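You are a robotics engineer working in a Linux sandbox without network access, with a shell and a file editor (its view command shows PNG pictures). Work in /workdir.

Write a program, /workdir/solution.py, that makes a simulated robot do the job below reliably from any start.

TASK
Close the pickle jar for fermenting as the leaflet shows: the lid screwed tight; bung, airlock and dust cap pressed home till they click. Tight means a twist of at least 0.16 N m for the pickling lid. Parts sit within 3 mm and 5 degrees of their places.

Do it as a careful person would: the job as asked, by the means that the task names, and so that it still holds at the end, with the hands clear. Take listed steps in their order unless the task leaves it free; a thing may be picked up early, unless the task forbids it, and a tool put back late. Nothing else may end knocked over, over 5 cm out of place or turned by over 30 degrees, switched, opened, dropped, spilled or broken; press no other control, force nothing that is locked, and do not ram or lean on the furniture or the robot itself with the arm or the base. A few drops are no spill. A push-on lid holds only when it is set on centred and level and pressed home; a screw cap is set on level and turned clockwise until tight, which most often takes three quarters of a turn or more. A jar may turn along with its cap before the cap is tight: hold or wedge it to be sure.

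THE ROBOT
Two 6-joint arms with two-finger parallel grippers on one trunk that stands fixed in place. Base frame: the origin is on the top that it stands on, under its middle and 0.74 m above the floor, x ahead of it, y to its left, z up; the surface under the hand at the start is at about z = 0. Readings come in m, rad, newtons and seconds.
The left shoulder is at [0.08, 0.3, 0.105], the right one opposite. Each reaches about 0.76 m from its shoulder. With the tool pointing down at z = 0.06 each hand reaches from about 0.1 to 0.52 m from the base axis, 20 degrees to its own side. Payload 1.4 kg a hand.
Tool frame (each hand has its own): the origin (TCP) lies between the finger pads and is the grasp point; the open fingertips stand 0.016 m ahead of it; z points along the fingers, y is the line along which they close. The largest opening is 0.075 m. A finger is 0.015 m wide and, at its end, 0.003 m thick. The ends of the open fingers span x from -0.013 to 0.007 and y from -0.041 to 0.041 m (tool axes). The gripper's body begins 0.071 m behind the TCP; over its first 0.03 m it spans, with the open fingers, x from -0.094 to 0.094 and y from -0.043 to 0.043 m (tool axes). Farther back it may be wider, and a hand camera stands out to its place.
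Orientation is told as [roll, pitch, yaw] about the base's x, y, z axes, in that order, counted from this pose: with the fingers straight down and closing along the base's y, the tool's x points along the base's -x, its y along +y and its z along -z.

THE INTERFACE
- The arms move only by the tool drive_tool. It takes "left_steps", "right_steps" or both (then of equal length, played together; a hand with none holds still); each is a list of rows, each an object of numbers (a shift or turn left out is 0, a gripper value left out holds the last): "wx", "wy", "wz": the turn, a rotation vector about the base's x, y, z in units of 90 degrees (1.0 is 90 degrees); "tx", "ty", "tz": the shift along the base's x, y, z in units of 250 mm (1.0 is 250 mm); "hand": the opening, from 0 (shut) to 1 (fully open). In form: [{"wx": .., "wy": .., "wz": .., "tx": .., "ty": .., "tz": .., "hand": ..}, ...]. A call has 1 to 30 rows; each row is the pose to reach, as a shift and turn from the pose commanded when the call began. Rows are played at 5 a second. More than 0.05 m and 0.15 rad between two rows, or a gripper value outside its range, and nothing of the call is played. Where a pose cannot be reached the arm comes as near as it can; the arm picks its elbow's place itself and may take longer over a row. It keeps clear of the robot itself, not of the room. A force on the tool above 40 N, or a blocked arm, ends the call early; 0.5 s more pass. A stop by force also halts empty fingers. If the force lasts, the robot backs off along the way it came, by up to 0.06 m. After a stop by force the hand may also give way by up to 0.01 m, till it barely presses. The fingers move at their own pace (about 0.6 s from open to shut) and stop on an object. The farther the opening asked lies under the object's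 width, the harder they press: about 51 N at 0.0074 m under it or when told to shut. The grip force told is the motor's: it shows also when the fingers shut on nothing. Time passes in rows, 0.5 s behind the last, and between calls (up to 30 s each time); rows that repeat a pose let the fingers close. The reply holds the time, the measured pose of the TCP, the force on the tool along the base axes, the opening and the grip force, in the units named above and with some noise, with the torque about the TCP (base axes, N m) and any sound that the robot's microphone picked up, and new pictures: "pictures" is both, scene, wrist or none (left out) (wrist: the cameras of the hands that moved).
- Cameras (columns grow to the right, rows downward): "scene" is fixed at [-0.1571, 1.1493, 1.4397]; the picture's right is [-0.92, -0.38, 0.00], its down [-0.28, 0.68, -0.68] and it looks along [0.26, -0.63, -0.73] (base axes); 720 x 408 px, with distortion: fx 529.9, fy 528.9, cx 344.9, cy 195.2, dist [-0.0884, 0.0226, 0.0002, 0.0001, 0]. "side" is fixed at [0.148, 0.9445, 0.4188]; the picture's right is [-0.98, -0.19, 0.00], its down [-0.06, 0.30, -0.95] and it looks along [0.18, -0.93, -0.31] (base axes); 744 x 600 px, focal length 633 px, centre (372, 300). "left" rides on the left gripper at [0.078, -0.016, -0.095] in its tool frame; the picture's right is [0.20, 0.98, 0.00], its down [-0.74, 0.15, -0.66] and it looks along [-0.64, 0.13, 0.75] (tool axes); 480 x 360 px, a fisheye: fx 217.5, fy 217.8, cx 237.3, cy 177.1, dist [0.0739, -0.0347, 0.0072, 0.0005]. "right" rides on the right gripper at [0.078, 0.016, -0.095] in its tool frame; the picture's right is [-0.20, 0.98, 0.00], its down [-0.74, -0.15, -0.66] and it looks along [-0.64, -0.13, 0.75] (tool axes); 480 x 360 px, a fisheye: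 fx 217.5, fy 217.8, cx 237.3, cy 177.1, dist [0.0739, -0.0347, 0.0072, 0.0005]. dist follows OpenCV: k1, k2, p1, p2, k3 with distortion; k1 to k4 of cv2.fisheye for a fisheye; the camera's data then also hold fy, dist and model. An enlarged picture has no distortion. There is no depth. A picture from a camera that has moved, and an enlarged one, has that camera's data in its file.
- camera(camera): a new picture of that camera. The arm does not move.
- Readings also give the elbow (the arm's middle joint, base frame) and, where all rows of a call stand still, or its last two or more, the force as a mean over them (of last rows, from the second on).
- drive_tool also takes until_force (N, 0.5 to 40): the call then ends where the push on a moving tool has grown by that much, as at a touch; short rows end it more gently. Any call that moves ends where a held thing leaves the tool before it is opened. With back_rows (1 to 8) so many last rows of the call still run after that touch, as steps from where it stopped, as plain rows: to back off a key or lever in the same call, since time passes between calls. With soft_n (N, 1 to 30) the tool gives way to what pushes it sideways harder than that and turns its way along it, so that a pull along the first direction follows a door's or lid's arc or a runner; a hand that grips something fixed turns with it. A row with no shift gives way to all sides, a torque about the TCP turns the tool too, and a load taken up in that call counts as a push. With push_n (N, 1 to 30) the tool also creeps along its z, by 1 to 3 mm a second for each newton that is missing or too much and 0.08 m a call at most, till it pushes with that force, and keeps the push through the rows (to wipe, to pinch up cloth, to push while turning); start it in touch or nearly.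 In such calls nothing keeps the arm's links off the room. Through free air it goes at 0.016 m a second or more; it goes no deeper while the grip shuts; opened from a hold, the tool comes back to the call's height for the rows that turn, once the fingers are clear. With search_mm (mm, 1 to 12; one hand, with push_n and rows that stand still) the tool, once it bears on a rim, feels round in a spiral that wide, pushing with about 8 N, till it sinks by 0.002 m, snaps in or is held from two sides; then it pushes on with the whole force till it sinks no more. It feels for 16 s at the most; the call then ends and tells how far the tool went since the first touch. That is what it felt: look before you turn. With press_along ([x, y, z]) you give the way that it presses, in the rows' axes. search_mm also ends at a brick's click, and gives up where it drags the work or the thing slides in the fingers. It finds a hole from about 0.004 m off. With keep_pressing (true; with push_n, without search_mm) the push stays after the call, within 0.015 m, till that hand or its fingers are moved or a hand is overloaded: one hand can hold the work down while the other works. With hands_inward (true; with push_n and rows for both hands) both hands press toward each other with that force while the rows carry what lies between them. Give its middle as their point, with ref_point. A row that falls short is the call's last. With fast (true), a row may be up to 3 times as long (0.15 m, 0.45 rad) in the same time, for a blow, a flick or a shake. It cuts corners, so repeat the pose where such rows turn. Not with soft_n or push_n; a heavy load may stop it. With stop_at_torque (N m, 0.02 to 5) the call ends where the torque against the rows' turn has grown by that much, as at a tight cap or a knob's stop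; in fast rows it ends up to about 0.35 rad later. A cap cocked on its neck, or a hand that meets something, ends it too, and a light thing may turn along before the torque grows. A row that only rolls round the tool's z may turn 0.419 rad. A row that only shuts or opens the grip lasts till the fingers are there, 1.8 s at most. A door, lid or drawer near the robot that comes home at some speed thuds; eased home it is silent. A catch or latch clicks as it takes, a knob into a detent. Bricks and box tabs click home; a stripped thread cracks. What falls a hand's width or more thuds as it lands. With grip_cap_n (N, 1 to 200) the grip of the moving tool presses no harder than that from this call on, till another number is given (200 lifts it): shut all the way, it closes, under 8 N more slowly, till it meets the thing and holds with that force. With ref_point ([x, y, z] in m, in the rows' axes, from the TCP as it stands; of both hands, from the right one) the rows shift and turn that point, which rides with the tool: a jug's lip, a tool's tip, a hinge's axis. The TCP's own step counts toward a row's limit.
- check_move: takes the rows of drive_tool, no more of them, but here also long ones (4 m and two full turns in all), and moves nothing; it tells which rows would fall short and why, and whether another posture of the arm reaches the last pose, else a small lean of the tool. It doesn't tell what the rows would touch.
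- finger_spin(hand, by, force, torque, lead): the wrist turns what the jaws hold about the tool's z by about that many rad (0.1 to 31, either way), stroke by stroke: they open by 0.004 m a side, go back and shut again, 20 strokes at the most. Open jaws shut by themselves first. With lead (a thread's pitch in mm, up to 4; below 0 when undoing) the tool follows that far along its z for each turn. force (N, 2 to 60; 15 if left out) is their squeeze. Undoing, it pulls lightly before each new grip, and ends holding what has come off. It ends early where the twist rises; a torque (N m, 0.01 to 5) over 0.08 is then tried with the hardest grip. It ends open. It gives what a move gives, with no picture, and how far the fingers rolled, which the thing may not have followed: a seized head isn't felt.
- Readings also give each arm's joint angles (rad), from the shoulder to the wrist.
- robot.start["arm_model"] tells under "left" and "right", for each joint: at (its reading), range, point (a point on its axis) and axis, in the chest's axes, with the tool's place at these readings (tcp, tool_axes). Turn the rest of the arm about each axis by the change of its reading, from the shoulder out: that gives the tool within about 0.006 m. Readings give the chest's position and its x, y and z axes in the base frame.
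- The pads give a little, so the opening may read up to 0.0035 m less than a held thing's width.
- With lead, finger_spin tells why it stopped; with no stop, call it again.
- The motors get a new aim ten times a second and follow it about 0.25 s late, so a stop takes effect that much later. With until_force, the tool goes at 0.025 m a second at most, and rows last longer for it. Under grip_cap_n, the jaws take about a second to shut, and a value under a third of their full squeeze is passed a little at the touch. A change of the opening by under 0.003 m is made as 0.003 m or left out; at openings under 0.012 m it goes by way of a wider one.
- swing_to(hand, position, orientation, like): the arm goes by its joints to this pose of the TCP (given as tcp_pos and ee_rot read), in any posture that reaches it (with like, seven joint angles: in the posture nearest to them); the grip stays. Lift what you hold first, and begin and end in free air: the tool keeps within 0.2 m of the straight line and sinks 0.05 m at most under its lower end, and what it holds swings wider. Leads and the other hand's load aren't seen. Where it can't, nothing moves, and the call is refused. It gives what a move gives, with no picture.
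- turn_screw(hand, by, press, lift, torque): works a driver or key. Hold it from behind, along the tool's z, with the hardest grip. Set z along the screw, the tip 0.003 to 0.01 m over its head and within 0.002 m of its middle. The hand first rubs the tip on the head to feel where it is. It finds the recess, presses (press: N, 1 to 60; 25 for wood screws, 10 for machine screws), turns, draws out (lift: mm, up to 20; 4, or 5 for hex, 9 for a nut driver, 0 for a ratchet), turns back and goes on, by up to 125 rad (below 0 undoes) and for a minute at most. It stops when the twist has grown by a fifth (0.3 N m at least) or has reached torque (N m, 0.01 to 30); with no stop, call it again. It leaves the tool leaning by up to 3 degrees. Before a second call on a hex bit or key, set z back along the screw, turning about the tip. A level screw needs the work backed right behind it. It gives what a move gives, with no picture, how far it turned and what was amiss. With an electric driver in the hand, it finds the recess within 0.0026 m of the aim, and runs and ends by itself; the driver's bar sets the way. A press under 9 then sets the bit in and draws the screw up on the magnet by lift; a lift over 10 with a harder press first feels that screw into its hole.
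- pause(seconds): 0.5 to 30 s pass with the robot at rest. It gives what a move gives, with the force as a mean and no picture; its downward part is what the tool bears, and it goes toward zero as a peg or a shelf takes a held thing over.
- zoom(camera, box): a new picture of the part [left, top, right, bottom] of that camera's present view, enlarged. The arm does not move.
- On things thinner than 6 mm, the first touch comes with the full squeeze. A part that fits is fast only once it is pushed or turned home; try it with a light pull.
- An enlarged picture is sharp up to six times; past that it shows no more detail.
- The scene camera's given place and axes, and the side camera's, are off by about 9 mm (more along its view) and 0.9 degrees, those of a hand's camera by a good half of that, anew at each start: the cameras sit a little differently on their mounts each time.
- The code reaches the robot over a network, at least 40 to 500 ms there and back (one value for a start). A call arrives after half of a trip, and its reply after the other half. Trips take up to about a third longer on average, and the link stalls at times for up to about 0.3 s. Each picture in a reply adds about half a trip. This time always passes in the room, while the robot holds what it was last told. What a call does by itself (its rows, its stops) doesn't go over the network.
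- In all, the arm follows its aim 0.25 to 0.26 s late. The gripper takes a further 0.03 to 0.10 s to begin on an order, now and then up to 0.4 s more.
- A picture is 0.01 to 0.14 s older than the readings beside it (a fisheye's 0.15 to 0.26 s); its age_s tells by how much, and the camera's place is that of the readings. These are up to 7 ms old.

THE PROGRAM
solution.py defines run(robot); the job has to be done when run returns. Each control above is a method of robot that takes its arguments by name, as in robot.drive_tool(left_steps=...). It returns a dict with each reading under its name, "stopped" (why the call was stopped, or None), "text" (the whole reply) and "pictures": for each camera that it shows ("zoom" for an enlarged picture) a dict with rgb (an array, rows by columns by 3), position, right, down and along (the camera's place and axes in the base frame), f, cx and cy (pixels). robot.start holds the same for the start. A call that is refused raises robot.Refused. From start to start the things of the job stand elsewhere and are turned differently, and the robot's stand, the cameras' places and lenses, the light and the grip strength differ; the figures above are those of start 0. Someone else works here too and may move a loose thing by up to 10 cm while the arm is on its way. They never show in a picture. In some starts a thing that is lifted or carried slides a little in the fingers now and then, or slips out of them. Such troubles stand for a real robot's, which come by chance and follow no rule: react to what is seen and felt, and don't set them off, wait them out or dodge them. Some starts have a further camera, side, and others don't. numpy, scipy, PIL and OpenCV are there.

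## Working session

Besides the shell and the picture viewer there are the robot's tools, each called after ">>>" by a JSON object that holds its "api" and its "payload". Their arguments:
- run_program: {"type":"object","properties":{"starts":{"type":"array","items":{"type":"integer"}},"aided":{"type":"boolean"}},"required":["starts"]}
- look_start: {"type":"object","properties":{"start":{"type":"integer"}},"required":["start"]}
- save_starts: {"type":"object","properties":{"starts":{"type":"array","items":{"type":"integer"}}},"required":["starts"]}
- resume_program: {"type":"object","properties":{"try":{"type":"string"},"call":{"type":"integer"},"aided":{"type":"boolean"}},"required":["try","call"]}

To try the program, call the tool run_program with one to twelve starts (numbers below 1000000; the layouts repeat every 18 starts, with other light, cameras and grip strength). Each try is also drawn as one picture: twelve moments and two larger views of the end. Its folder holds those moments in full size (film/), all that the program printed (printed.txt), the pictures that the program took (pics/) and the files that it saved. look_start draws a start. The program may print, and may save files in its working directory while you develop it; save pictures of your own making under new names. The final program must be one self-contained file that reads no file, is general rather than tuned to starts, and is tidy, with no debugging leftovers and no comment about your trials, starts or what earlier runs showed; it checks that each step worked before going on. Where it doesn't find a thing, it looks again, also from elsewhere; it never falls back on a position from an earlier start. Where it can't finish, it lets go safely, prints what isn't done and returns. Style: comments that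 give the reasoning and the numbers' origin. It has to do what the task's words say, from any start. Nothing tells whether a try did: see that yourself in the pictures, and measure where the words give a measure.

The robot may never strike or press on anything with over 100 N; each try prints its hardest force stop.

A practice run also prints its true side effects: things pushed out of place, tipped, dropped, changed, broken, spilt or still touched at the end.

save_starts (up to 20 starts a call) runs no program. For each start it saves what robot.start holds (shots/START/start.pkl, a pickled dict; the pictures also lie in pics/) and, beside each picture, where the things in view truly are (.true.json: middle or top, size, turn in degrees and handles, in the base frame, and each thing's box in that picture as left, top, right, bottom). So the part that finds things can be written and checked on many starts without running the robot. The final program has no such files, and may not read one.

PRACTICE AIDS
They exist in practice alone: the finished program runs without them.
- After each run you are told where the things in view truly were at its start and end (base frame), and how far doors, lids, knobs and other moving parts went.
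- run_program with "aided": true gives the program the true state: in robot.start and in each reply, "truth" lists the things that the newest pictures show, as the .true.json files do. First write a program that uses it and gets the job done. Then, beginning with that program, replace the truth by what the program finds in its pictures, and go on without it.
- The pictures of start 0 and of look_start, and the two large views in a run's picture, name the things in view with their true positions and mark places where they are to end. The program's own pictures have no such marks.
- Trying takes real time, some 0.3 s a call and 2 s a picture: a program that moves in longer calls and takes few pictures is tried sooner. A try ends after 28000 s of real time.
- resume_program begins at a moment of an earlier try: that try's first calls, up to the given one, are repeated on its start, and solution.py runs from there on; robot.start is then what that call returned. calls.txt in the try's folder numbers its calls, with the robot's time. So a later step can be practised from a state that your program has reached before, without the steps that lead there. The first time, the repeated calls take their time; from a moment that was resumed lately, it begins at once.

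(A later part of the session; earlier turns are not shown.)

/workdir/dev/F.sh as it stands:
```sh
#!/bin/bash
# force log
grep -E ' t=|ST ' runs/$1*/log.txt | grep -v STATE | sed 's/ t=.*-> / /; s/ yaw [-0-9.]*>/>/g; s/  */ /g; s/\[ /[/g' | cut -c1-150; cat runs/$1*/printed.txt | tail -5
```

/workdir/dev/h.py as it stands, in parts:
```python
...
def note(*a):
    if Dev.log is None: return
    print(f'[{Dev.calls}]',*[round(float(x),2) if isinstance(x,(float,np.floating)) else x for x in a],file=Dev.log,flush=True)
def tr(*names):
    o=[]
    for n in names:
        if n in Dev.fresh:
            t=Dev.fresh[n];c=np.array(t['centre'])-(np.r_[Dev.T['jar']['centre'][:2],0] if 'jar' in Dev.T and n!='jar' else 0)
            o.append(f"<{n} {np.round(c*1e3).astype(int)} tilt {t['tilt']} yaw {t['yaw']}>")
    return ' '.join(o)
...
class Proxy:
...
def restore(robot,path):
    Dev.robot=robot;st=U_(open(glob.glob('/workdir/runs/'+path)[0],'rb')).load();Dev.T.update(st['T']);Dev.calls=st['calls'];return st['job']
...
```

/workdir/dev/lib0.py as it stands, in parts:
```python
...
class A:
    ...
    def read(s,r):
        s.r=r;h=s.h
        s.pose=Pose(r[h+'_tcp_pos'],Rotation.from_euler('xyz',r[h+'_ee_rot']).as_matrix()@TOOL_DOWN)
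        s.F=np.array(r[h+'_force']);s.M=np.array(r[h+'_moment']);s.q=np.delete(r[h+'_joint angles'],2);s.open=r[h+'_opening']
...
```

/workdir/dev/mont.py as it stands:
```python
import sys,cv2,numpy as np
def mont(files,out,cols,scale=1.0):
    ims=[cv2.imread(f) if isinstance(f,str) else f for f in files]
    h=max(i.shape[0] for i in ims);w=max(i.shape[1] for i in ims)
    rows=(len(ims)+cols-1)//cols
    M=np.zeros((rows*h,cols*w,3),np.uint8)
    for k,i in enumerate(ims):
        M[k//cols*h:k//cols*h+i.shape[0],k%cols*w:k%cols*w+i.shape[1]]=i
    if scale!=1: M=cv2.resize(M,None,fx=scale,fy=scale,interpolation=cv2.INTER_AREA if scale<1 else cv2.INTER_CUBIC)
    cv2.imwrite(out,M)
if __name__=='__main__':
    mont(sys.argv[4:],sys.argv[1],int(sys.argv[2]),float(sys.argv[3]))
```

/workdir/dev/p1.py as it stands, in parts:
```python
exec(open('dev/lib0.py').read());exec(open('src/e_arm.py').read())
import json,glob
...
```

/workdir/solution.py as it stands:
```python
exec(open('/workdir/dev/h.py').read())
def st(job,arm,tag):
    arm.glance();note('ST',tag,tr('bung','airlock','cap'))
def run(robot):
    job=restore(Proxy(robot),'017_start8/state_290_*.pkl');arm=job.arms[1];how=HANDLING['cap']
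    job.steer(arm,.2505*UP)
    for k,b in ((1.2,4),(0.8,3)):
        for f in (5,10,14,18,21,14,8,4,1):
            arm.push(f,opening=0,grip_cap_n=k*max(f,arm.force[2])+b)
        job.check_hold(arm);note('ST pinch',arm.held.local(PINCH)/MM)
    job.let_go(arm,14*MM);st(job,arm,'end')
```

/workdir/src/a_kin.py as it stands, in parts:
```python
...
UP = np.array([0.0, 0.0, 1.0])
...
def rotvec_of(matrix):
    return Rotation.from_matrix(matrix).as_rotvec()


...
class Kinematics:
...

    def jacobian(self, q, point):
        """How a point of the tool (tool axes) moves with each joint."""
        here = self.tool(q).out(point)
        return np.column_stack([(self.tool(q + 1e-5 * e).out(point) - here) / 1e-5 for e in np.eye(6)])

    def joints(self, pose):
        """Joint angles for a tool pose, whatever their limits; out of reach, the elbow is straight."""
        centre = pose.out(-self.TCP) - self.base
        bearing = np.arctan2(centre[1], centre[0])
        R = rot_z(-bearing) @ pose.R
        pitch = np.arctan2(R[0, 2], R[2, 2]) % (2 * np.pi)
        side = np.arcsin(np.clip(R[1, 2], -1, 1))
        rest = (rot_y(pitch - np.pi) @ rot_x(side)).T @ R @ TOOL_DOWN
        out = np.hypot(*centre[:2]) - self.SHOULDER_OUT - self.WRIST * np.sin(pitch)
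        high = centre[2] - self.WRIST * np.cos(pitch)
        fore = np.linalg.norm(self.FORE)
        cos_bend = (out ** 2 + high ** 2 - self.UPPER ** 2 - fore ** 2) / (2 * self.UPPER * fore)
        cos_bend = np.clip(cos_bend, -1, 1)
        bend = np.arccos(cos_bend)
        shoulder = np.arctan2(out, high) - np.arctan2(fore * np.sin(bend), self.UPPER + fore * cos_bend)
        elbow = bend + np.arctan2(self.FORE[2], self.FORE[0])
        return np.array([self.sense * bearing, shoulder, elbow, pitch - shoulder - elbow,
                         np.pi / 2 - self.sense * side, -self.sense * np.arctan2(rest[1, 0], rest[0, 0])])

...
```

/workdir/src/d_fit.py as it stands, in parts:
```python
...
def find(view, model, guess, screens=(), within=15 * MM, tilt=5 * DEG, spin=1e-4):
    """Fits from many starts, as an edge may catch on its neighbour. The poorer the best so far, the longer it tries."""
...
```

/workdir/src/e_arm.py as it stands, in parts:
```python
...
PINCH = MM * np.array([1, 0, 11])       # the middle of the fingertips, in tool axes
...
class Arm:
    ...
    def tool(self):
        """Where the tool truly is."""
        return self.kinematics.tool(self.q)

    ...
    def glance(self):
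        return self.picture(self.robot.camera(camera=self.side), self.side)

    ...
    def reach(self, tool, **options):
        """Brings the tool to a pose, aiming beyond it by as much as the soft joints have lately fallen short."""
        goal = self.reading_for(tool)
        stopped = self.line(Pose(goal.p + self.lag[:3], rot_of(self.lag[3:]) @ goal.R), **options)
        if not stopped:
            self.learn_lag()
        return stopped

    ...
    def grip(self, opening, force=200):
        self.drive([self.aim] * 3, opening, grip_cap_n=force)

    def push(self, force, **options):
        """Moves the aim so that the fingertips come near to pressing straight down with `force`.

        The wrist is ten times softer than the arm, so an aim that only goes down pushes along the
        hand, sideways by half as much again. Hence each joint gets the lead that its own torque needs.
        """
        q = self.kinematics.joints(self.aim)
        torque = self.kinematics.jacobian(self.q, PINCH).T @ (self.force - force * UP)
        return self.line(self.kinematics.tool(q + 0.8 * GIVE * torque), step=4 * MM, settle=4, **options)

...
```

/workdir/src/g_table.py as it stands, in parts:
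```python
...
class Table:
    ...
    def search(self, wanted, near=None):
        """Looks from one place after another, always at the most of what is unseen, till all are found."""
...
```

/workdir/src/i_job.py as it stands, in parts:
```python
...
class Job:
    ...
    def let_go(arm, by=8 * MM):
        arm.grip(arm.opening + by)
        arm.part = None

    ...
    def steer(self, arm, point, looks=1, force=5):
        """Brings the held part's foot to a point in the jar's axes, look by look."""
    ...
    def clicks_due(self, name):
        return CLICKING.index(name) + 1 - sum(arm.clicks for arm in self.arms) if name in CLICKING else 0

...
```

>>> {"api": "resume_program", "payload": {"try": "017_start8", "call": 290, "aided": true}}

```text
start 8: the program ran to its end; ended at 542 s after 24 calls; force stops 0; side effects: none; picture: runs/020_start8/film.png
truly, at the start (base frame, m): pressing disc middle [0.224, 0.124, 0.02], turned -148.0 degrees; stoneware weight middle [0.2, -0.015, 0.014], turned 27.0 degrees; day ring middle [0.392, 0.23, 0.006], turned -84.0 degrees; airlock bell middle [0.346, -0.387, 0.017], turned -72.0 degrees; pickling lid middle [0.35, 0.024, 0.021], turned -78.0 degrees; rubber bung middle [0.399, -0.489, 0.013], turned -82.0 degrees; airlock middle [0.544, -0.133, 0.038], turned -98.0 degrees; dust cap middle [0.326, -0.325, 0.007], turned 165.0 degrees; airlock block middle [0.44, -0.34, 0.014], turned -90.0 degrees; pickle jar middle [0.4, -0.12, 0.086], turned -90.0 degrees; pickling leaflet middle [0.668, 0.166, 0.133], turned -95.0 degrees; canning jar middle [0.75, -0.54, 0.059], turned -76.0 degrees
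truly, at the end (base frame, m): pressing disc middle [0.398, -0.12, 0.14], turned 169.0 degrees; day ring middle [0.4, -0.12, 0.173], turned -115.0 degrees; pickling lid middle [0.4, -0.12, 0.17], turned 170.0 degrees; rubber bung middle [0.4, -0.12, 0.19], turned -45.0 degrees; airlock middle [0.4, -0.12, 0.221], turned -118.0 degrees; dust cap middle [0.4, -0.12, 0.256], turned -166.0 degrees; pickle jar middle [0.4, -0.12, 0.086], turned -92.0 degrees; airlock block middle [0.44, -0.34, 0.014], turned -90.0 degrees; pickling leaflet middle [0.668, 0.166, 0.133], turned -95.0 degrees
```

```bash
cd /workdir; dev/F.sh 020
```

```text
[291] [396.,-123.1,269.5] F [0.6,-0.2,0.5] M [-0.02,-0.01,-0.01] o 41.4 54.6 
[293] [395.8,-123.9,267.9] F [0.6,-0.2,3.8] M [-0.02,0.01,-0.03] o 42.2 13.8 
[294] [395.7,-123.2,266.4] F [0.4,0.6,10.] M [-0.02,-0.02,0.05] o 42.2 13.4 
[295] [395.3,-124.1,264.8] F [-0.6,0.6,11.7] M [-0.06,-0.06,0.01] o 41.8 20.7 {'heard': 'snap'}
[296] [393.9,-123.7,262.8] F [-2.1,-0.5,16.7] M [-0.06,-0.26,0.02] o 41.8 27.0 
[297] [393.,-123.8,260.8] F [-0.2,-0.8,18.8] M [-0.05,-0.18,0.02] o 41.8 26.8 
[298] [394.3,-124.7,263.4] F [-1.8,-0.9,15.7] M [-0.09,-0.19,0.05] o 41.4 26.0 
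[299] [394.3,-123.1,265.3] F [1.2,0.,10.2] M [0.03,-0.08,0.04] o 41.4 26.2 
[300] [395.1,-123.3,266.4] F [0.2,0.2,2.7] M [-0.04,-0.05,0.04] o 41.8 17.3 
[301] [395.3,-123.4,267.2] F [1.3,-0.2,1.2] M [-0.17,0.03,-0.02] o 41.8 12.1 
[302] ST pinch [-0.5 0.4 9.4]
[303] [396.,-123.5,266.4] F [-1.3,-0.2,6.3] M [-0.06,0.,-0.01] o 42.2 5.8 
[304] [395.4,-122.5,265.1] F [-0.4,-1.1,8.3] M [0.,-0.02,0.] o 41.8 9.7 
[305] [394.,-124.,261.7] F [0.,-0.5,10.6] M [0.,-0.16,-0.02] o 41.8 10.4 
[306] [393.4,-124.2,259.5] F [0.,0.1,18.1] M [-0.04,-0.14,0.02] o 41.8 16.2 
[307] [393.2,-124.1,256.4] F [-0.2,0.4,18.1] M [-0.02,-0.23,0.05] o 41.8 15.4 
[308] [393.6,-125.,259.1] F [-0.2,0.5,17.4] M [0.01,-0.1,0.03] o 41.8 15.9 
[309] [394.7,-123.7,262.1] F [0.4,-0.1,5.8] M [0.05,-0.17,0.02] o 41.8 16.3 
[310] [395.1,-123.6,262.7] F [0.3,0.3,4.6] M [0.04,-0.04,-0.01] o 42.2 6.2 
[311] [394.9,-123.3,263.4] F [3.,0.9,3.1] M [0.01,0.,-0.01] o 42.2 6.7 
[312] ST pinch [-0.6 0.5 6.3]
[313] [387.6,-126.9,258.9] F [-0.9,0.2,-0.6] M [0.04,-0.05,0.04] o 55.1 0.1 
[314] ST end <bung [0 0 190] tilt 0> <airlock [0 0 221] tilt 0> <cap [0 0 256] tilt 0>
```

```bash
cd /workdir && python - <<'E'
import re
p='src/a_kin.py';s=open(p).read()
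a=s.index('    def jacobian(');b=s.index('    def joints(')
s=s[:a]+'''    def jacobian(self, q):
        """How the tool shifts and turns with each joint."""
        here, moved = self.tool(q), [self.tool(q + 1e-5 * e) for e in np.eye(6)]
        return np.column_stack([np.r_[pose.p - here.p, rotvec_of(pose.R @ here.R.T)] for pose in moved]) / 1e-5

'''+s[b:]
open(p,'w').write(s)
p='src/e_arm.py';s=open(p).read()
s=s.replace('''        torque = self.kinematics.jacobian(self.q, PINCH).T @ (self.force - force * UP)
''','''        wanted = force * np.r_[UP, np.cross(self.tool.R @ PINCH, UP)]
        torque = self.kinematics.jacobian(self.q).T @ (np.r_[self.force, self.moment] - wanted)
''')
open(p,'w').write(s)
E
sed -i 's/for k,b in ((1.2,4),(0.8,3))/for k,b in ((0,200),(1.3,5))/' solution.py
```

```text
(no output)
```

>>> {"api": "resume_program", "payload": {"try": "017_start8", "call": 290, "aided": true}}

```text
start 8: the program ran to its end; ended at 542 s after 24 calls; force stops 0; side effects: none; picture: runs/021_start8/film.png
truly, at the start (base frame, m): pressing disc middle [0.224, 0.124, 0.02], turned -148.0 degrees; stoneware weight middle [0.2, -0.015, 0.014], turned 27.0 degrees; day ring middle [0.392, 0.23, 0.006], turned -84.0 degrees; airlock bell middle [0.346, -0.387, 0.017], turned -72.0 degrees; pickling lid middle [0.35, 0.024, 0.021], turned -78.0 degrees; rubber bung middle [0.399, -0.489, 0.013], turned -82.0 degrees; airlock middle [0.544, -0.133, 0.038], turned -98.0 degrees; dust cap middle [0.326, -0.325, 0.007], turned 165.0 degrees; airlock block middle [0.44, -0.34, 0.014], turned -90.0 degrees; pickle jar middle [0.4, -0.12, 0.086], turned -90.0 degrees; pickling leaflet middle [0.668, 0.166, 0.133], turned -95.0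 degrees; canning jar middle [0.75, -0.54, 0.059], turned -76.0 degrees
truly, at the end (base frame, m): pressing disc middle [0.398, -0.12, 0.14], turned 169.0 degrees; day ring middle [0.4, -0.12, 0.173], turned -115.0 degrees; pickling lid middle [0.4, -0.12, 0.17], turned 170.0 degrees; rubber bung middle [0.4, -0.12, 0.19], turned -45.0 degrees; airlock middle [0.4, -0.12, 0.221], turned -118.0 degrees; dust cap middle [0.4, -0.12, 0.256], turned -163.0 degrees; pickle jar middle [0.4, -0.12, 0.086], turned -92.0 degrees; airlock block middle [0.44, -0.34, 0.014], turned -90.0 degrees; pickling leaflet middle [0.668, 0.166, 0.133], turned -95.0 degrees
```

```bash
cd /workdir; dev/F.sh 021; grep -m1 -A28 '^296 ' runs/021*/texts.txt | grep -E 'right' | cut -c1-200
```

```text
[291] [396.,-123.1,269.5] F [0.6,-0.2,0.5] M [-0.02,-0.01,-0.01] o 41.4 54.6 
[293] [395.8,-123.5,267.8] F [-0.2,-0.7,2.5] M [-0.01,0.,-0.02] o 41.4 54.8 
[294] [395.9,-123.7,265.4] F [-0.8,0.1,9.2] M [0.06,-0.17,0.09] o 41.4 54.5 {'heard': 'snap'}
[295] [394.1,-124.4,264.] F [-1.4,0.,14.2] M [0.01,-0.13,0.] o 41.4 54.5 
[296] [392.9,-123.9,262.6] F [0.2,0.4,17.9] M [0.02,-0.1,0.05] o 41.4 54.4 
[297] [392.8,-124.,260.1] F [1.3,-1.2,20.] M [0.06,-0.15,0.06] o 41.4 53.3 
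[298] [393.8,-124.4,263.7] F [-0.6,-0.2,15.9] M [0.02,-0.09,0.04] o 41.4 53.6 
[299] [395.,-123.6,265.6] F [1.8,0.4,7.8] M [0.08,-0.04,-0.04] o 41.4 54.0 
[300] [395.3,-122.8,266.5] F [-0.2,0.6,2.5] M [0.07,-0.04,0.] o 41.4 53.9 {'heard': 'pop'}
[301] [395.1,-122.6,267.] F [1.5,0.7,0.9] M [0.06,-0.01,-0.02] o 41.4 54.1 
[302] ST pinch [-0.5 0.4 9.6]
[303] [395.,-122.5,266.3] F [-0.5,0.5,3.8] M [-0.01,-0.03,-0.01] o 42.2 13.4 
[304] [394.5,-122.6,265.] F [-0.4,-0.6,11.6] M [-0.05,-0.03,0.02] o 41.8 16.0 
[305] [394.7,-124.3,264.2] F [-1.1,-1.,12.] M [0.02,-0.13,-0.02] o 41.8 21.4 
[306] [393.4,-125.1,261.5] F [-0.4,0.4,18.9] M [-0.03,-0.07,0.] o 41.4 27.2 
[307] [393.5,-125.5,259.7] F [-0.2,0.6,19.4] M [0.01,-0.14,-0.01] o 41.4 32.1 
[308] [393.8,-124.5,263.5] F [-1.5,-0.3,14.9] M [0.06,-0.1,0.01] o 41.4 32.4 
[309] [394.4,-124.5,264.7] F [0.8,1.,8.4] M [0.07,-0.14,0.] o 41.4 27.9 
[310] [395.2,-124.2,266.5] F [0.7,0.8,4.1] M [0.03,-0.04,0.] o 41.8 17.4 
[311] [395.3,-123.3,267.1] F [-0.5,0.7,1.1] M [0.02,-0.01,0.03] o 41.8 11.9 
[312] ST pinch [-0.6 0.5 9.4]
[313] [395.2,-122.9,267.1] F [0.,0.3,-0.1] M [0.01,0.01,-0.02] o 54.7 0.0 
[314] ST end <bung [0 0 190] tilt 0> <airlock [0 0 221] tilt 0> <cap [0 0 256] tilt 0>
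right_tcp_pos: [0.3929, -0.1239, 0.2626]
right_ee_rot: [0.085, -0.611, 0.403]
right_force: [0.2, 0.4, 17.9]
right_mean force: [0.69, 0.12, 17.36]
right_moment: [0.02, -0.1, 0.05]
right_opening: 0.0414
right_grip_force: 54.4
right_joint angles: [0.457, 0.117, 0.0, 1.211, 1.199, 1.518, 0.045]
right_elbow: [0.1058, -0.2781, 0.3671]
right joints allow a turn about the tool's z of: [2.094, -2.094]
```

```bash
cd /workdir && cat > solution.py <<'E'
exec(open('/workdir/dev/h.py').read())
def st(job,arm,tag):
    arm.glance();note('ST',tag,tr('bung','airlock','cap'))
def run(robot):
    job=restore(Proxy(robot),'017_start8/state_290_*.pkl');arm=job.arms[1];how=HANDLING['cap']
    job.steer(arm,.2505*UP)
    for k,b in ((0,200),)*3:
        for f in (5,10,14,18,21,14,8,4,1):
            arm.push(f,opening=0,grip_cap_n=k*max(f,arm.force[2])+b)
        if job.clicks_due('cap'): break
    for f in (-1,-2,-2,-3,-3,-4,-4):
        arm.push(f,opening=0,grip_cap_n=12);st(job,arm,f)
        if arm.tool.out(PINCH)[2]-job.jar.p[2]>.264: break
    for f in (3,5,10,14,18,22,14,8,4,1):
        arm.push(f,opening=0,grip_cap_n=1.3*max(f,arm.force[2])+5)
    job.let_go(arm,14*MM);st(job,arm,'end')
E
```

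```text
(no output)
```

>>> {"api": "resume_program", "payload": {"try": "017_start8", "call": 290, "aided": true}}

```text
start 8: the program ran to its end; ended at 551 s after 29 calls; force stops 0; side effects: none; picture: runs/022_start8/film.png
truly, at the start (base frame, m): pressing disc middle [0.224, 0.124, 0.02], turned -148.0 degrees; stoneware weight middle [0.2, -0.015, 0.014], turned 27.0 degrees; day ring middle [0.392, 0.23, 0.006], turned -84.0 degrees; airlock bell middle [0.346, -0.387, 0.017], turned -72.0 degrees; pickling lid middle [0.35, 0.024, 0.021], turned -78.0 degrees; rubber bung middle [0.399, -0.489, 0.013], turned -82.0 degrees; airlock middle [0.544, -0.133, 0.038], turned -98.0 degrees; dust cap middle [0.326, -0.325, 0.007], turned 165.0 degrees; airlock block middle [0.44, -0.34, 0.014], turned -90.0 degrees; pickle jar middle [0.4, -0.12, 0.086], turned -90.0 degrees; pickling leaflet middle [0.668, 0.166, 0.133], turned -95.0 degrees; canning jar middle [0.75, -0.54, 0.059], turned -76.0 degrees
truly, at the end (base frame, m): pressing disc middle [0.398, -0.12, 0.14], turned 169.0 degrees; day ring middle [0.4, -0.12, 0.173], turned -115.0 degrees; pickling lid middle [0.4, -0.12, 0.17], turned 170.0 degrees; rubber bung middle [0.4, -0.12, 0.192], turned -46.0 degrees; airlock middle [0.4, -0.12, 0.223], turned -119.0 degrees; dust cap middle [0.4, -0.12, 0.257], turned -164.0 degrees; pickle jar middle [0.4, -0.12, 0.086], turned -92.0 degrees; airlock block middle [0.44, -0.34, 0.014], turned -90.0 degrees; pickling leaflet middle [0.668, 0.166, 0.133], turned -95.0 degrees
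```

```bash
cd /workdir; dev/F.sh 022
```

```text
[291] [396.,-123.1,269.5] F [0.6,-0.2,0.5] M [-0.02,-0.01,-0.01] o 41.4 54.6 
[293] [395.7,-123.4,267.9] F [0.4,-0.5,3.2] M [-0.01,0.,-0.01] o 41.4 54.8 
[294] [395.8,-123.3,266.3] F [-0.4,0.2,9.] M [0.01,-0.03,0.06] o 41.4 54.6 
[295] [393.9,-123.8,264.1] F [-1.4,0.1,12.8] M [0.05,-0.2,0.01] o 41.4 54.7 {'heard': 'snap'}
[296] [393.2,-123.9,262.2] F [-1.,0.1,18.4] M [-0.01,-0.11,0.04] o 41.4 54.6 
[297] [392.8,-124.5,260.] F [1.9,-0.9,20.3] M [0.05,-0.13,0.08] o 41.4 53.3 
[298] [394.2,-124.6,263.7] F [-0.8,-0.7,15.4] M [0.03,-0.13,0.] o 41.4 54.3 
[299] [394.3,-123.2,265.4] F [-0.3,-1.2,9.] M [0.23,-0.12,0.03] o 41.4 53.9 
[300] [394.7,-122.3,266.5] F [-1.,-0.3,2.8] M [0.09,-0.1,-0.01] o 41.4 54.0 {'heard': 'pop'}
[301] [394.7,-123.5,267.1] F [1.2,-0.4,2.7] M [0.04,-0.02,-0.05] o 41.4 54.3 
[302] [396.7,-122.9,269.8] F [-1.6,-0.7,-0.9] M [-0.02,0.04,-0.01] o 41.8 13.5 
[303] ST -1 <bung [0 0 193] tilt 0> <airlock [1 0 224] tilt 0> <cap [1 0 258] tilt 0>
[304] [395.,-122.9,269.1] F [0.6,0.4,-0.1] M [0.01,-0.01,0.] o 41.8 13.4 
[305] ST -2 <bung [0 0 192] tilt 0> <airlock [0 0 223] tilt 0> <cap [0 0 258] tilt 0>
[306] [397.5,-122.4,272.6] F [-0.4,-0.4,-1.1] M [-0.03,0.06,-0.03] o 41.8 13.5 
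[307] ST -2 <bung [1 0 196] tilt 1> <airlock [1 1 227] tilt 1> <cap [2 1 261] tilt 1>
[308] [395.6,-124.,268.4] F [0.,0.3,-0.3] M [-0.02,-0.03,0.] o 41.8 11.1 
[309] [395.6,-123.9,267.1] F [-0.7,-0.6,8.8] M [-0.03,-0.01,0.02] o 41.8 11.8 
[310] [395.6,-124.2,266.7] F [-0.5,0.4,9.9] M [-0.01,-0.05,0.] o 41.8 15.7 
[311] [394.9,-123.3,265.5] F [-0.7,-0.6,12.9] M [-0.01,-0.04,-0.02] o 41.8 21.7 
[312] [394.3,-125.1,263.6] F [-0.3,0.3,18.4] M [-0.01,-0.09,-0.04] o 41.4 26.9 
[313] [393.8,-125.3,260.] F [-1.5,0.4,18.1] M [0.08,-0.19,0.02] o 41.4 32.6 
[314] [393.7,-124.6,263.7] F [0.4,-0.9,17.5] M [0.02,-0.1,0.] o 41.4 32.0 
[315] [394.6,-123.3,266.1] F [0.3,0.1,7.5] M [0.06,-0.09,0.02] o 41.4 28.0 
[316] [395.,-124.6,267.4] F [1.4,1.7,4.9] M [0.04,-0.13,0.03] o 41.8 17.3 
[317] [394.9,-123.7,267.9] F [0.7,1.,2.7] M [-0.01,-0.01,-0.02] o 41.8 11.3 
[318] [393.2,-124.3,267.8] F [0.3,0.1,0.6] M [0.03,-0.01,-0.01] o 54.7 0.1 
[319] ST end <bung [0 0 192] tilt 0> <airlock [0 0 223] tilt 0> <cap [0 0 257] tilt 0>
```

```bash
cd /workdir && cat > solution.py <<'E'
exec(open('/workdir/dev/h.py').read())
def st(job,arm,tag):
    arm.glance();note('ST',tag,tr('bung','airlock','cap'))
def run(robot):
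    job=restore(Proxy(robot),'017_start8/state_290_*.pkl');arm=job.arms[1];how=HANDLING['cap']
    job.steer(arm,.2505*UP);home=arm.tool
    for i in range(10):
        for f in (5,10,14,18,20,14,8,4,1):
            arm.push(f,opening=0,grip_cap_n=1.2*max(f,.7*arm.force[2])+4)
        job.let_go(arm,14*MM);note('ST',i)
        if job.clicks_due('cap'): break
        arm.reach(home);arm.grip(0,10)
E
```

```text
(no output)
```

>>> {"api": "resume_program", "payload": {"try": "017_start8", "call": 290, "aided": true}}

```text
start 8: the program ran to its end; ended at 745 s after 122 calls; force stops 0; side effects: pj dust is still touched; picture: runs/023_start8/film.png
truly, at the start (base frame, m): pressing disc middle [0.224, 0.124, 0.02], turned -148.0 degrees; stoneware weight middle [0.2, -0.015, 0.014], turned 27.0 degrees; day ring middle [0.392, 0.23, 0.006], turned -84.0 degrees; airlock bell middle [0.346, -0.387, 0.017], turned -72.0 degrees; pickling lid middle [0.35, 0.024, 0.021], turned -78.0 degrees; rubber bung middle [0.399, -0.489, 0.013], turned -82.0 degrees; airlock middle [0.544, -0.133, 0.038], turned -98.0 degrees; dust cap middle [0.326, -0.325, 0.007], turned 165.0 degrees; airlock block middle [0.44, -0.34, 0.014], turned -90.0 degrees; pickle jar middle [0.4, -0.12, 0.086], turned -90.0 degrees; pickling leaflet middle [0.668, 0.166, 0.133], turned -95.0 degrees; canning jar middle [0.75, -0.54, 0.059], turned -76.0 degrees
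truly, at the end (base frame, m): pressing disc middle [0.398, -0.12, 0.14], turned 169.0 degrees; day ring middle [0.4, -0.12, 0.173], turned -115.0 degrees; pickling lid middle [0.4, -0.12, 0.17], turned 170.0 degrees; rubber bung middle [0.4, -0.12, 0.19], turned -45.0 degrees; airlock middle [0.4, -0.12, 0.221], turned -118.0 degrees; dust cap middle [0.4, -0.12, 0.256], turned -165.0 degrees; pickle jar middle [0.4, -0.12, 0.086], turned -92.0 degrees; airlock block middle [0.44, -0.34, 0.014], turned -90.0 degrees; pickling leaflet middle [0.668, 0.166, 0.133], turned -95.0 degrees
```

```bash
cd /workdir; dev/F.sh 023 | grep -B2 -E 'heard|ST' | tail -40
```

```text
--
[301] [394.9,-122.3,266.1] F [0.5,0.,2.] M [0.1,-0.04,0.01] o 42.2 6.3 
[302] [388.6,-125.6,261.2] F [1.5,0.1,0.4] M [0.,-0.04,0.02] o 55.1 0.2 
[302] ST 0
--
[313] [395.6,-123.2,268.3] F [-0.1,1.6,0.] M [0.09,-0.02,0.02] o 42.2 5.8 
[314] [390.4,-126.2,264.5] F [-1.6,0.2,-0.8] M [0.03,-0.01,0.] o 55.1 0.0 
[314] ST 1
--
[325] [395.6,-121.9,269.9] F [0.6,0.1,-0.3] M [0.03,-0.03,0.01] o 42.2 6.5 
[326] [390.6,-124.3,266.2] F [-0.2,-0.1,-1.] M [0.,-0.02,-0.02] o 55.1 0.1 
[326] ST 2
--
[337] [396.,-123.3,270.8] F [0.4,0.2,1.4] M [-0.01,-0.01,0.02] o 41.8 12.0 
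[338] [393.3,-124.3,269.] F [-0.8,-0.3,-0.6] M [0.01,-0.03,0.02] o 54.7 0.0 
[338] ST 3
--
[349] [395.3,-122.8,269.7] F [1.5,0.,4.5] M [0.04,0.01,0.03] o 42.2 6.6 
[350] [389.,-125.5,265.7] F [0.,0.8,0.2] M [0.03,-0.01,0.] o 55.1 0.1 
[350] ST 4
--
[361] [395.,-123.3,268.5] F [-1.,-0.5,-0.4] M [0.04,-0.03,0.02] o 42.2 6.0 
[362] [395.3,-123.9,268.6] F [-1.1,1.,-0.1] M [0.,-0.02,0.] o 55.1 0.1 
[362] ST 5
--
[373] [396.2,-122.8,269.4] F [0.1,1.,0.9] M [0.11,0.,0.06] o 41.8 11.5 
[374] [395.3,-123.7,269.3] F [-0.2,1.3,0.6] M [0.,0.,0.] o 54.7 0.0 
[374] ST 6
--
[385] [395.5,-123.4,269.1] F [0.4,0.6,4.3] M [-0.04,0.,0.04] o 42.2 7.1 
[386] [392.6,-124.6,266.7] F [0.3,0.1,0.2] M [0.,-0.02,-0.01] o 55.1 0.1 
[386] ST 7
--
[397] [394.9,-123.8,268.8] F [0.3,1.1,1.2] M [0.03,-0.03,-0.01] o 41.8 11.6 
[398] [391.9,-125.1,266.4] F [0.1,-0.5,0.3] M [-0.01,-0.04,0.02] o 54.7 0.1 
[398] ST 8
--
[409] [394.9,-123.5,268.5] F [1.1,0.,2.5] M [0.01,-0.02,0.06] o 42.2 5.9 
[410] [389.9,-125.8,264.5] F [-0.2,0.1,-0.4] M [0.02,-0.07,-0.01] o 55.1 0.1 
[410] ST 9
```

```bash
cd /workdir && cat > dev/slides.py <<'E'
import re,glob,sys
import numpy as np
for f in sorted(glob.glob('/workdir/runs/*/log.txt')):
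    if f.split('/')[3]<sys.argv[1]: continue
    for l in open(f):
        m=re.search(r'held (\w+) sup ([\d.]+) .*moved \[([^\]]*)\] ([\d.]+) pinch ([\d.]+) ([-\d.]+)',l)
        if m and (np.linalg.norm(np.array(m[3].split(),float))>2.5 or float(m[4])>3 or float(m[2])<.6): print(f.split('/')[3],l.split()[0],m[1],m[2],m[3].split(),m[4],'pinch',m[5],m[6],re.sub(' +',' ',l[l.find('<'):].strip()))
        if 'DROPPED' in l: print(f.split('/')[3],l.strip())
E
python dev/slides.py 010; grep -h STROKE runs/017_start1[23]/log.txt | cut -c1-170 | sed 's/<jar.*yaw/jar/'
```

```text
013_start0 [76] weight 0.75 ['-1.8', '0.1', '2.1'] 1.07 pinch 2.5 21.46 <weight [ 2 0 139] tilt 0 yaw -150.0>
013_start6 [112] weight 0.88 ['-2.4', '-0.2', '2.7'] 1.31 pinch 2.5 21.09 <weight [ 3 0 139] tilt 0 yaw 60.0>
013_start9 [78] weight 0.78 ['-2.1', '-0.4', '2.2'] 1.28 pinch 3.4 21.62 <weight [ 0 -1 146] tilt 0 yaw -134.0>
014_start0 [68] weight 0.58 ['0.', '-0.', '0.'] 0.01 pinch 0.6 19.92 <weight [ 1 2 141] tilt 0 yaw -149.0>
014_start0 [170] bung 0.53 ['-4.', '-0.9', '3.2'] 0.99 pinch 4.8 23.37 <bung [ 186 -166 75] tilt 0 yaw -74.0>
014_start0 [174] bung 0.81 ['1.7', '0.3', '-2.2'] 0.33 pinch 0.4 21.22 <bung [ -3 -2 216] tilt 1 yaw -43.0>
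014_start3 [104] lid 0.59 ['-0.3', '0.1', '-0.2'] 0.12 pinch 0.2 29.52 <lid [ 10 180 91] tilt 0 yaw 53.0>
014_start6 [205] bung 0.52 ['-3.2', '-1.', '3.4'] 1.27 pinch 4.4 24.34 <bung [ 71 -143 71] tilt 1 yaw -121.0>
014_start6 [209] bung 0.84 ['3.4', '0.5', '-4.2'] 1.32 pinch 0.5 21.76 <bung [ -4 -4 216] tilt 2 yaw -168.0>
014_start9 [169] bung 0.45 ['-0.', '-1.2', '-0.'] 0.65 pinch 1.0 21.83 <bung [ 128 -339 75] tilt 0 yaw 100.0>
016_start9 [169] bung 0.59 ['-0.3', '-1.', '0.2'] 1.8 pinch 0.6 23.76 <bung [ 129 -338 74] tilt 2 yaw 99.0>
017_start11 [70] DROPPED the weight slipped out of the fingers
017_start13 [180] bung 0.6 ['-1.9', '-0.8', '3.1'] 0.52 pinch 3.3 26.46 <bung [ -78 -158 70] tilt 0 yaw 114.0>
017_start13 [184] bung 0.84 ['1.6', '0.2', '-2.1'] 0.7 pinch 1.0 25.32 <bung [ -4 -1 216] tilt 1 yaw 133.0>
017_start8 [186] bung 0.54 ['-1.', '-1.2', '1.2'] 0.7 pinch 1.1 24.95 <bung [ 74 -347 69] tilt 1 yaw -94.0>
020_start8 [312] cap 0.81 ['-1.9', '-0.1', '-2.5'] 0.72 pinch 0.8 6.29 <cap [ 0 0 256] tilt 0 yaw -166.0>
[103] STROKE sup 0.8 [  0.5   0.4 155.4] [ 0.4 -0.5] <lid [  0   0 176] tilt 0 yaw 100.0> jar -90.0>
[109] STROKE sup 0.8 [  0.8   0.3 154.2] [ 0.4 -0.5] <lid [  0   0 175] tilt 0 yaw 20.0> jar -90.0>
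[115] STROKE sup 0.81 [  0.9   0.  153.3] [ 0.4 -0.5] <lid [  0   0 174] tilt 0 yaw -59.0> jar -90.0>
[121] STROKE sup 0.81 [  0.8   0.2 152.2] [ 0.4 -0.4] <lid [  0   0 173] tilt 0 yaw -137.0> jar -90.0>
[127] STROKE sup 0.77 [  0.7   0.9 150.9] [ 0.4 -0.4] <lid [  0   0 172] tilt 0 yaw 143.0> jar -90.0>
[133] STROKE sup 0.8 [  0.7   0.2 149.8] [ 0.4 -0.4] <lid [  0   0 171] tilt 0 yaw 63.0> jar -90.0>
[139] STROKE sup 0.81 [  0.9   0.2 149.3] [ 0.4 -0.5] <lid [  0   0 170] tilt 0 yaw 10.0> jar -92.0>
[145] STROKE sup 0.82 [ -0.4   0.6 148.9] [0.2 0. ] <lid [  0   0 170] tilt 0 yaw 9.0> jar -91.0>
[93] STROKE sup 0.75 [  0.6   1.2 156.8] [-0.8 -0.6] <lid [  0   0 176] tilt 0 yaw -72.0> jar -90.0>
[99] STROKE sup 0.79 [  0.2   1.1 157.2] [-0.7 -0.5] <lid [  0   0 176] tilt 0 yaw -151.0> jar -90.0>
[105] STROKE sup 0.81 [  0.6   1.5 155.6] [-0.7 -0.4] <lid [  0   0 175] tilt 0 yaw 131.0> jar -90.0>
[111] STROKE sup 0.77 [ -0.2   0.6 154.2] [-0.6 -0.5] <lid [  0   0 174] tilt 0 yaw 52.0> jar -90.0>
[117] STROKE sup 0.81 [  0.1   0.6 153.4] [-0.5 -0.6] <lid [  0   0 173] tilt 0 yaw -28.0> jar -90.0>
[123] STROKE sup 0.8 [ -0.    0.6 151.8] [-0.6 -0.6] <lid [  0   0 172] tilt 0 yaw -106.0> jar -90.0>
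[129] STROKE sup 0.8 [  0.2   1.4 152.2] [-0.5 -0.4] <lid [  0   0 171] tilt 0 yaw 175.0> jar -90.0>
[135] STROKE sup 0.78 [  0.6   1.1 151.1] [-0.8 -0.5] <lid [  0   0 170] tilt 0 yaw 119.0> jar -92.0>
[141] STROKE sup 0.75 [  1.6   1.  149.5] [ 0.1 -0.1] <lid [  0   0 170] tilt 0 yaw 117.0> jar -92.0>
```

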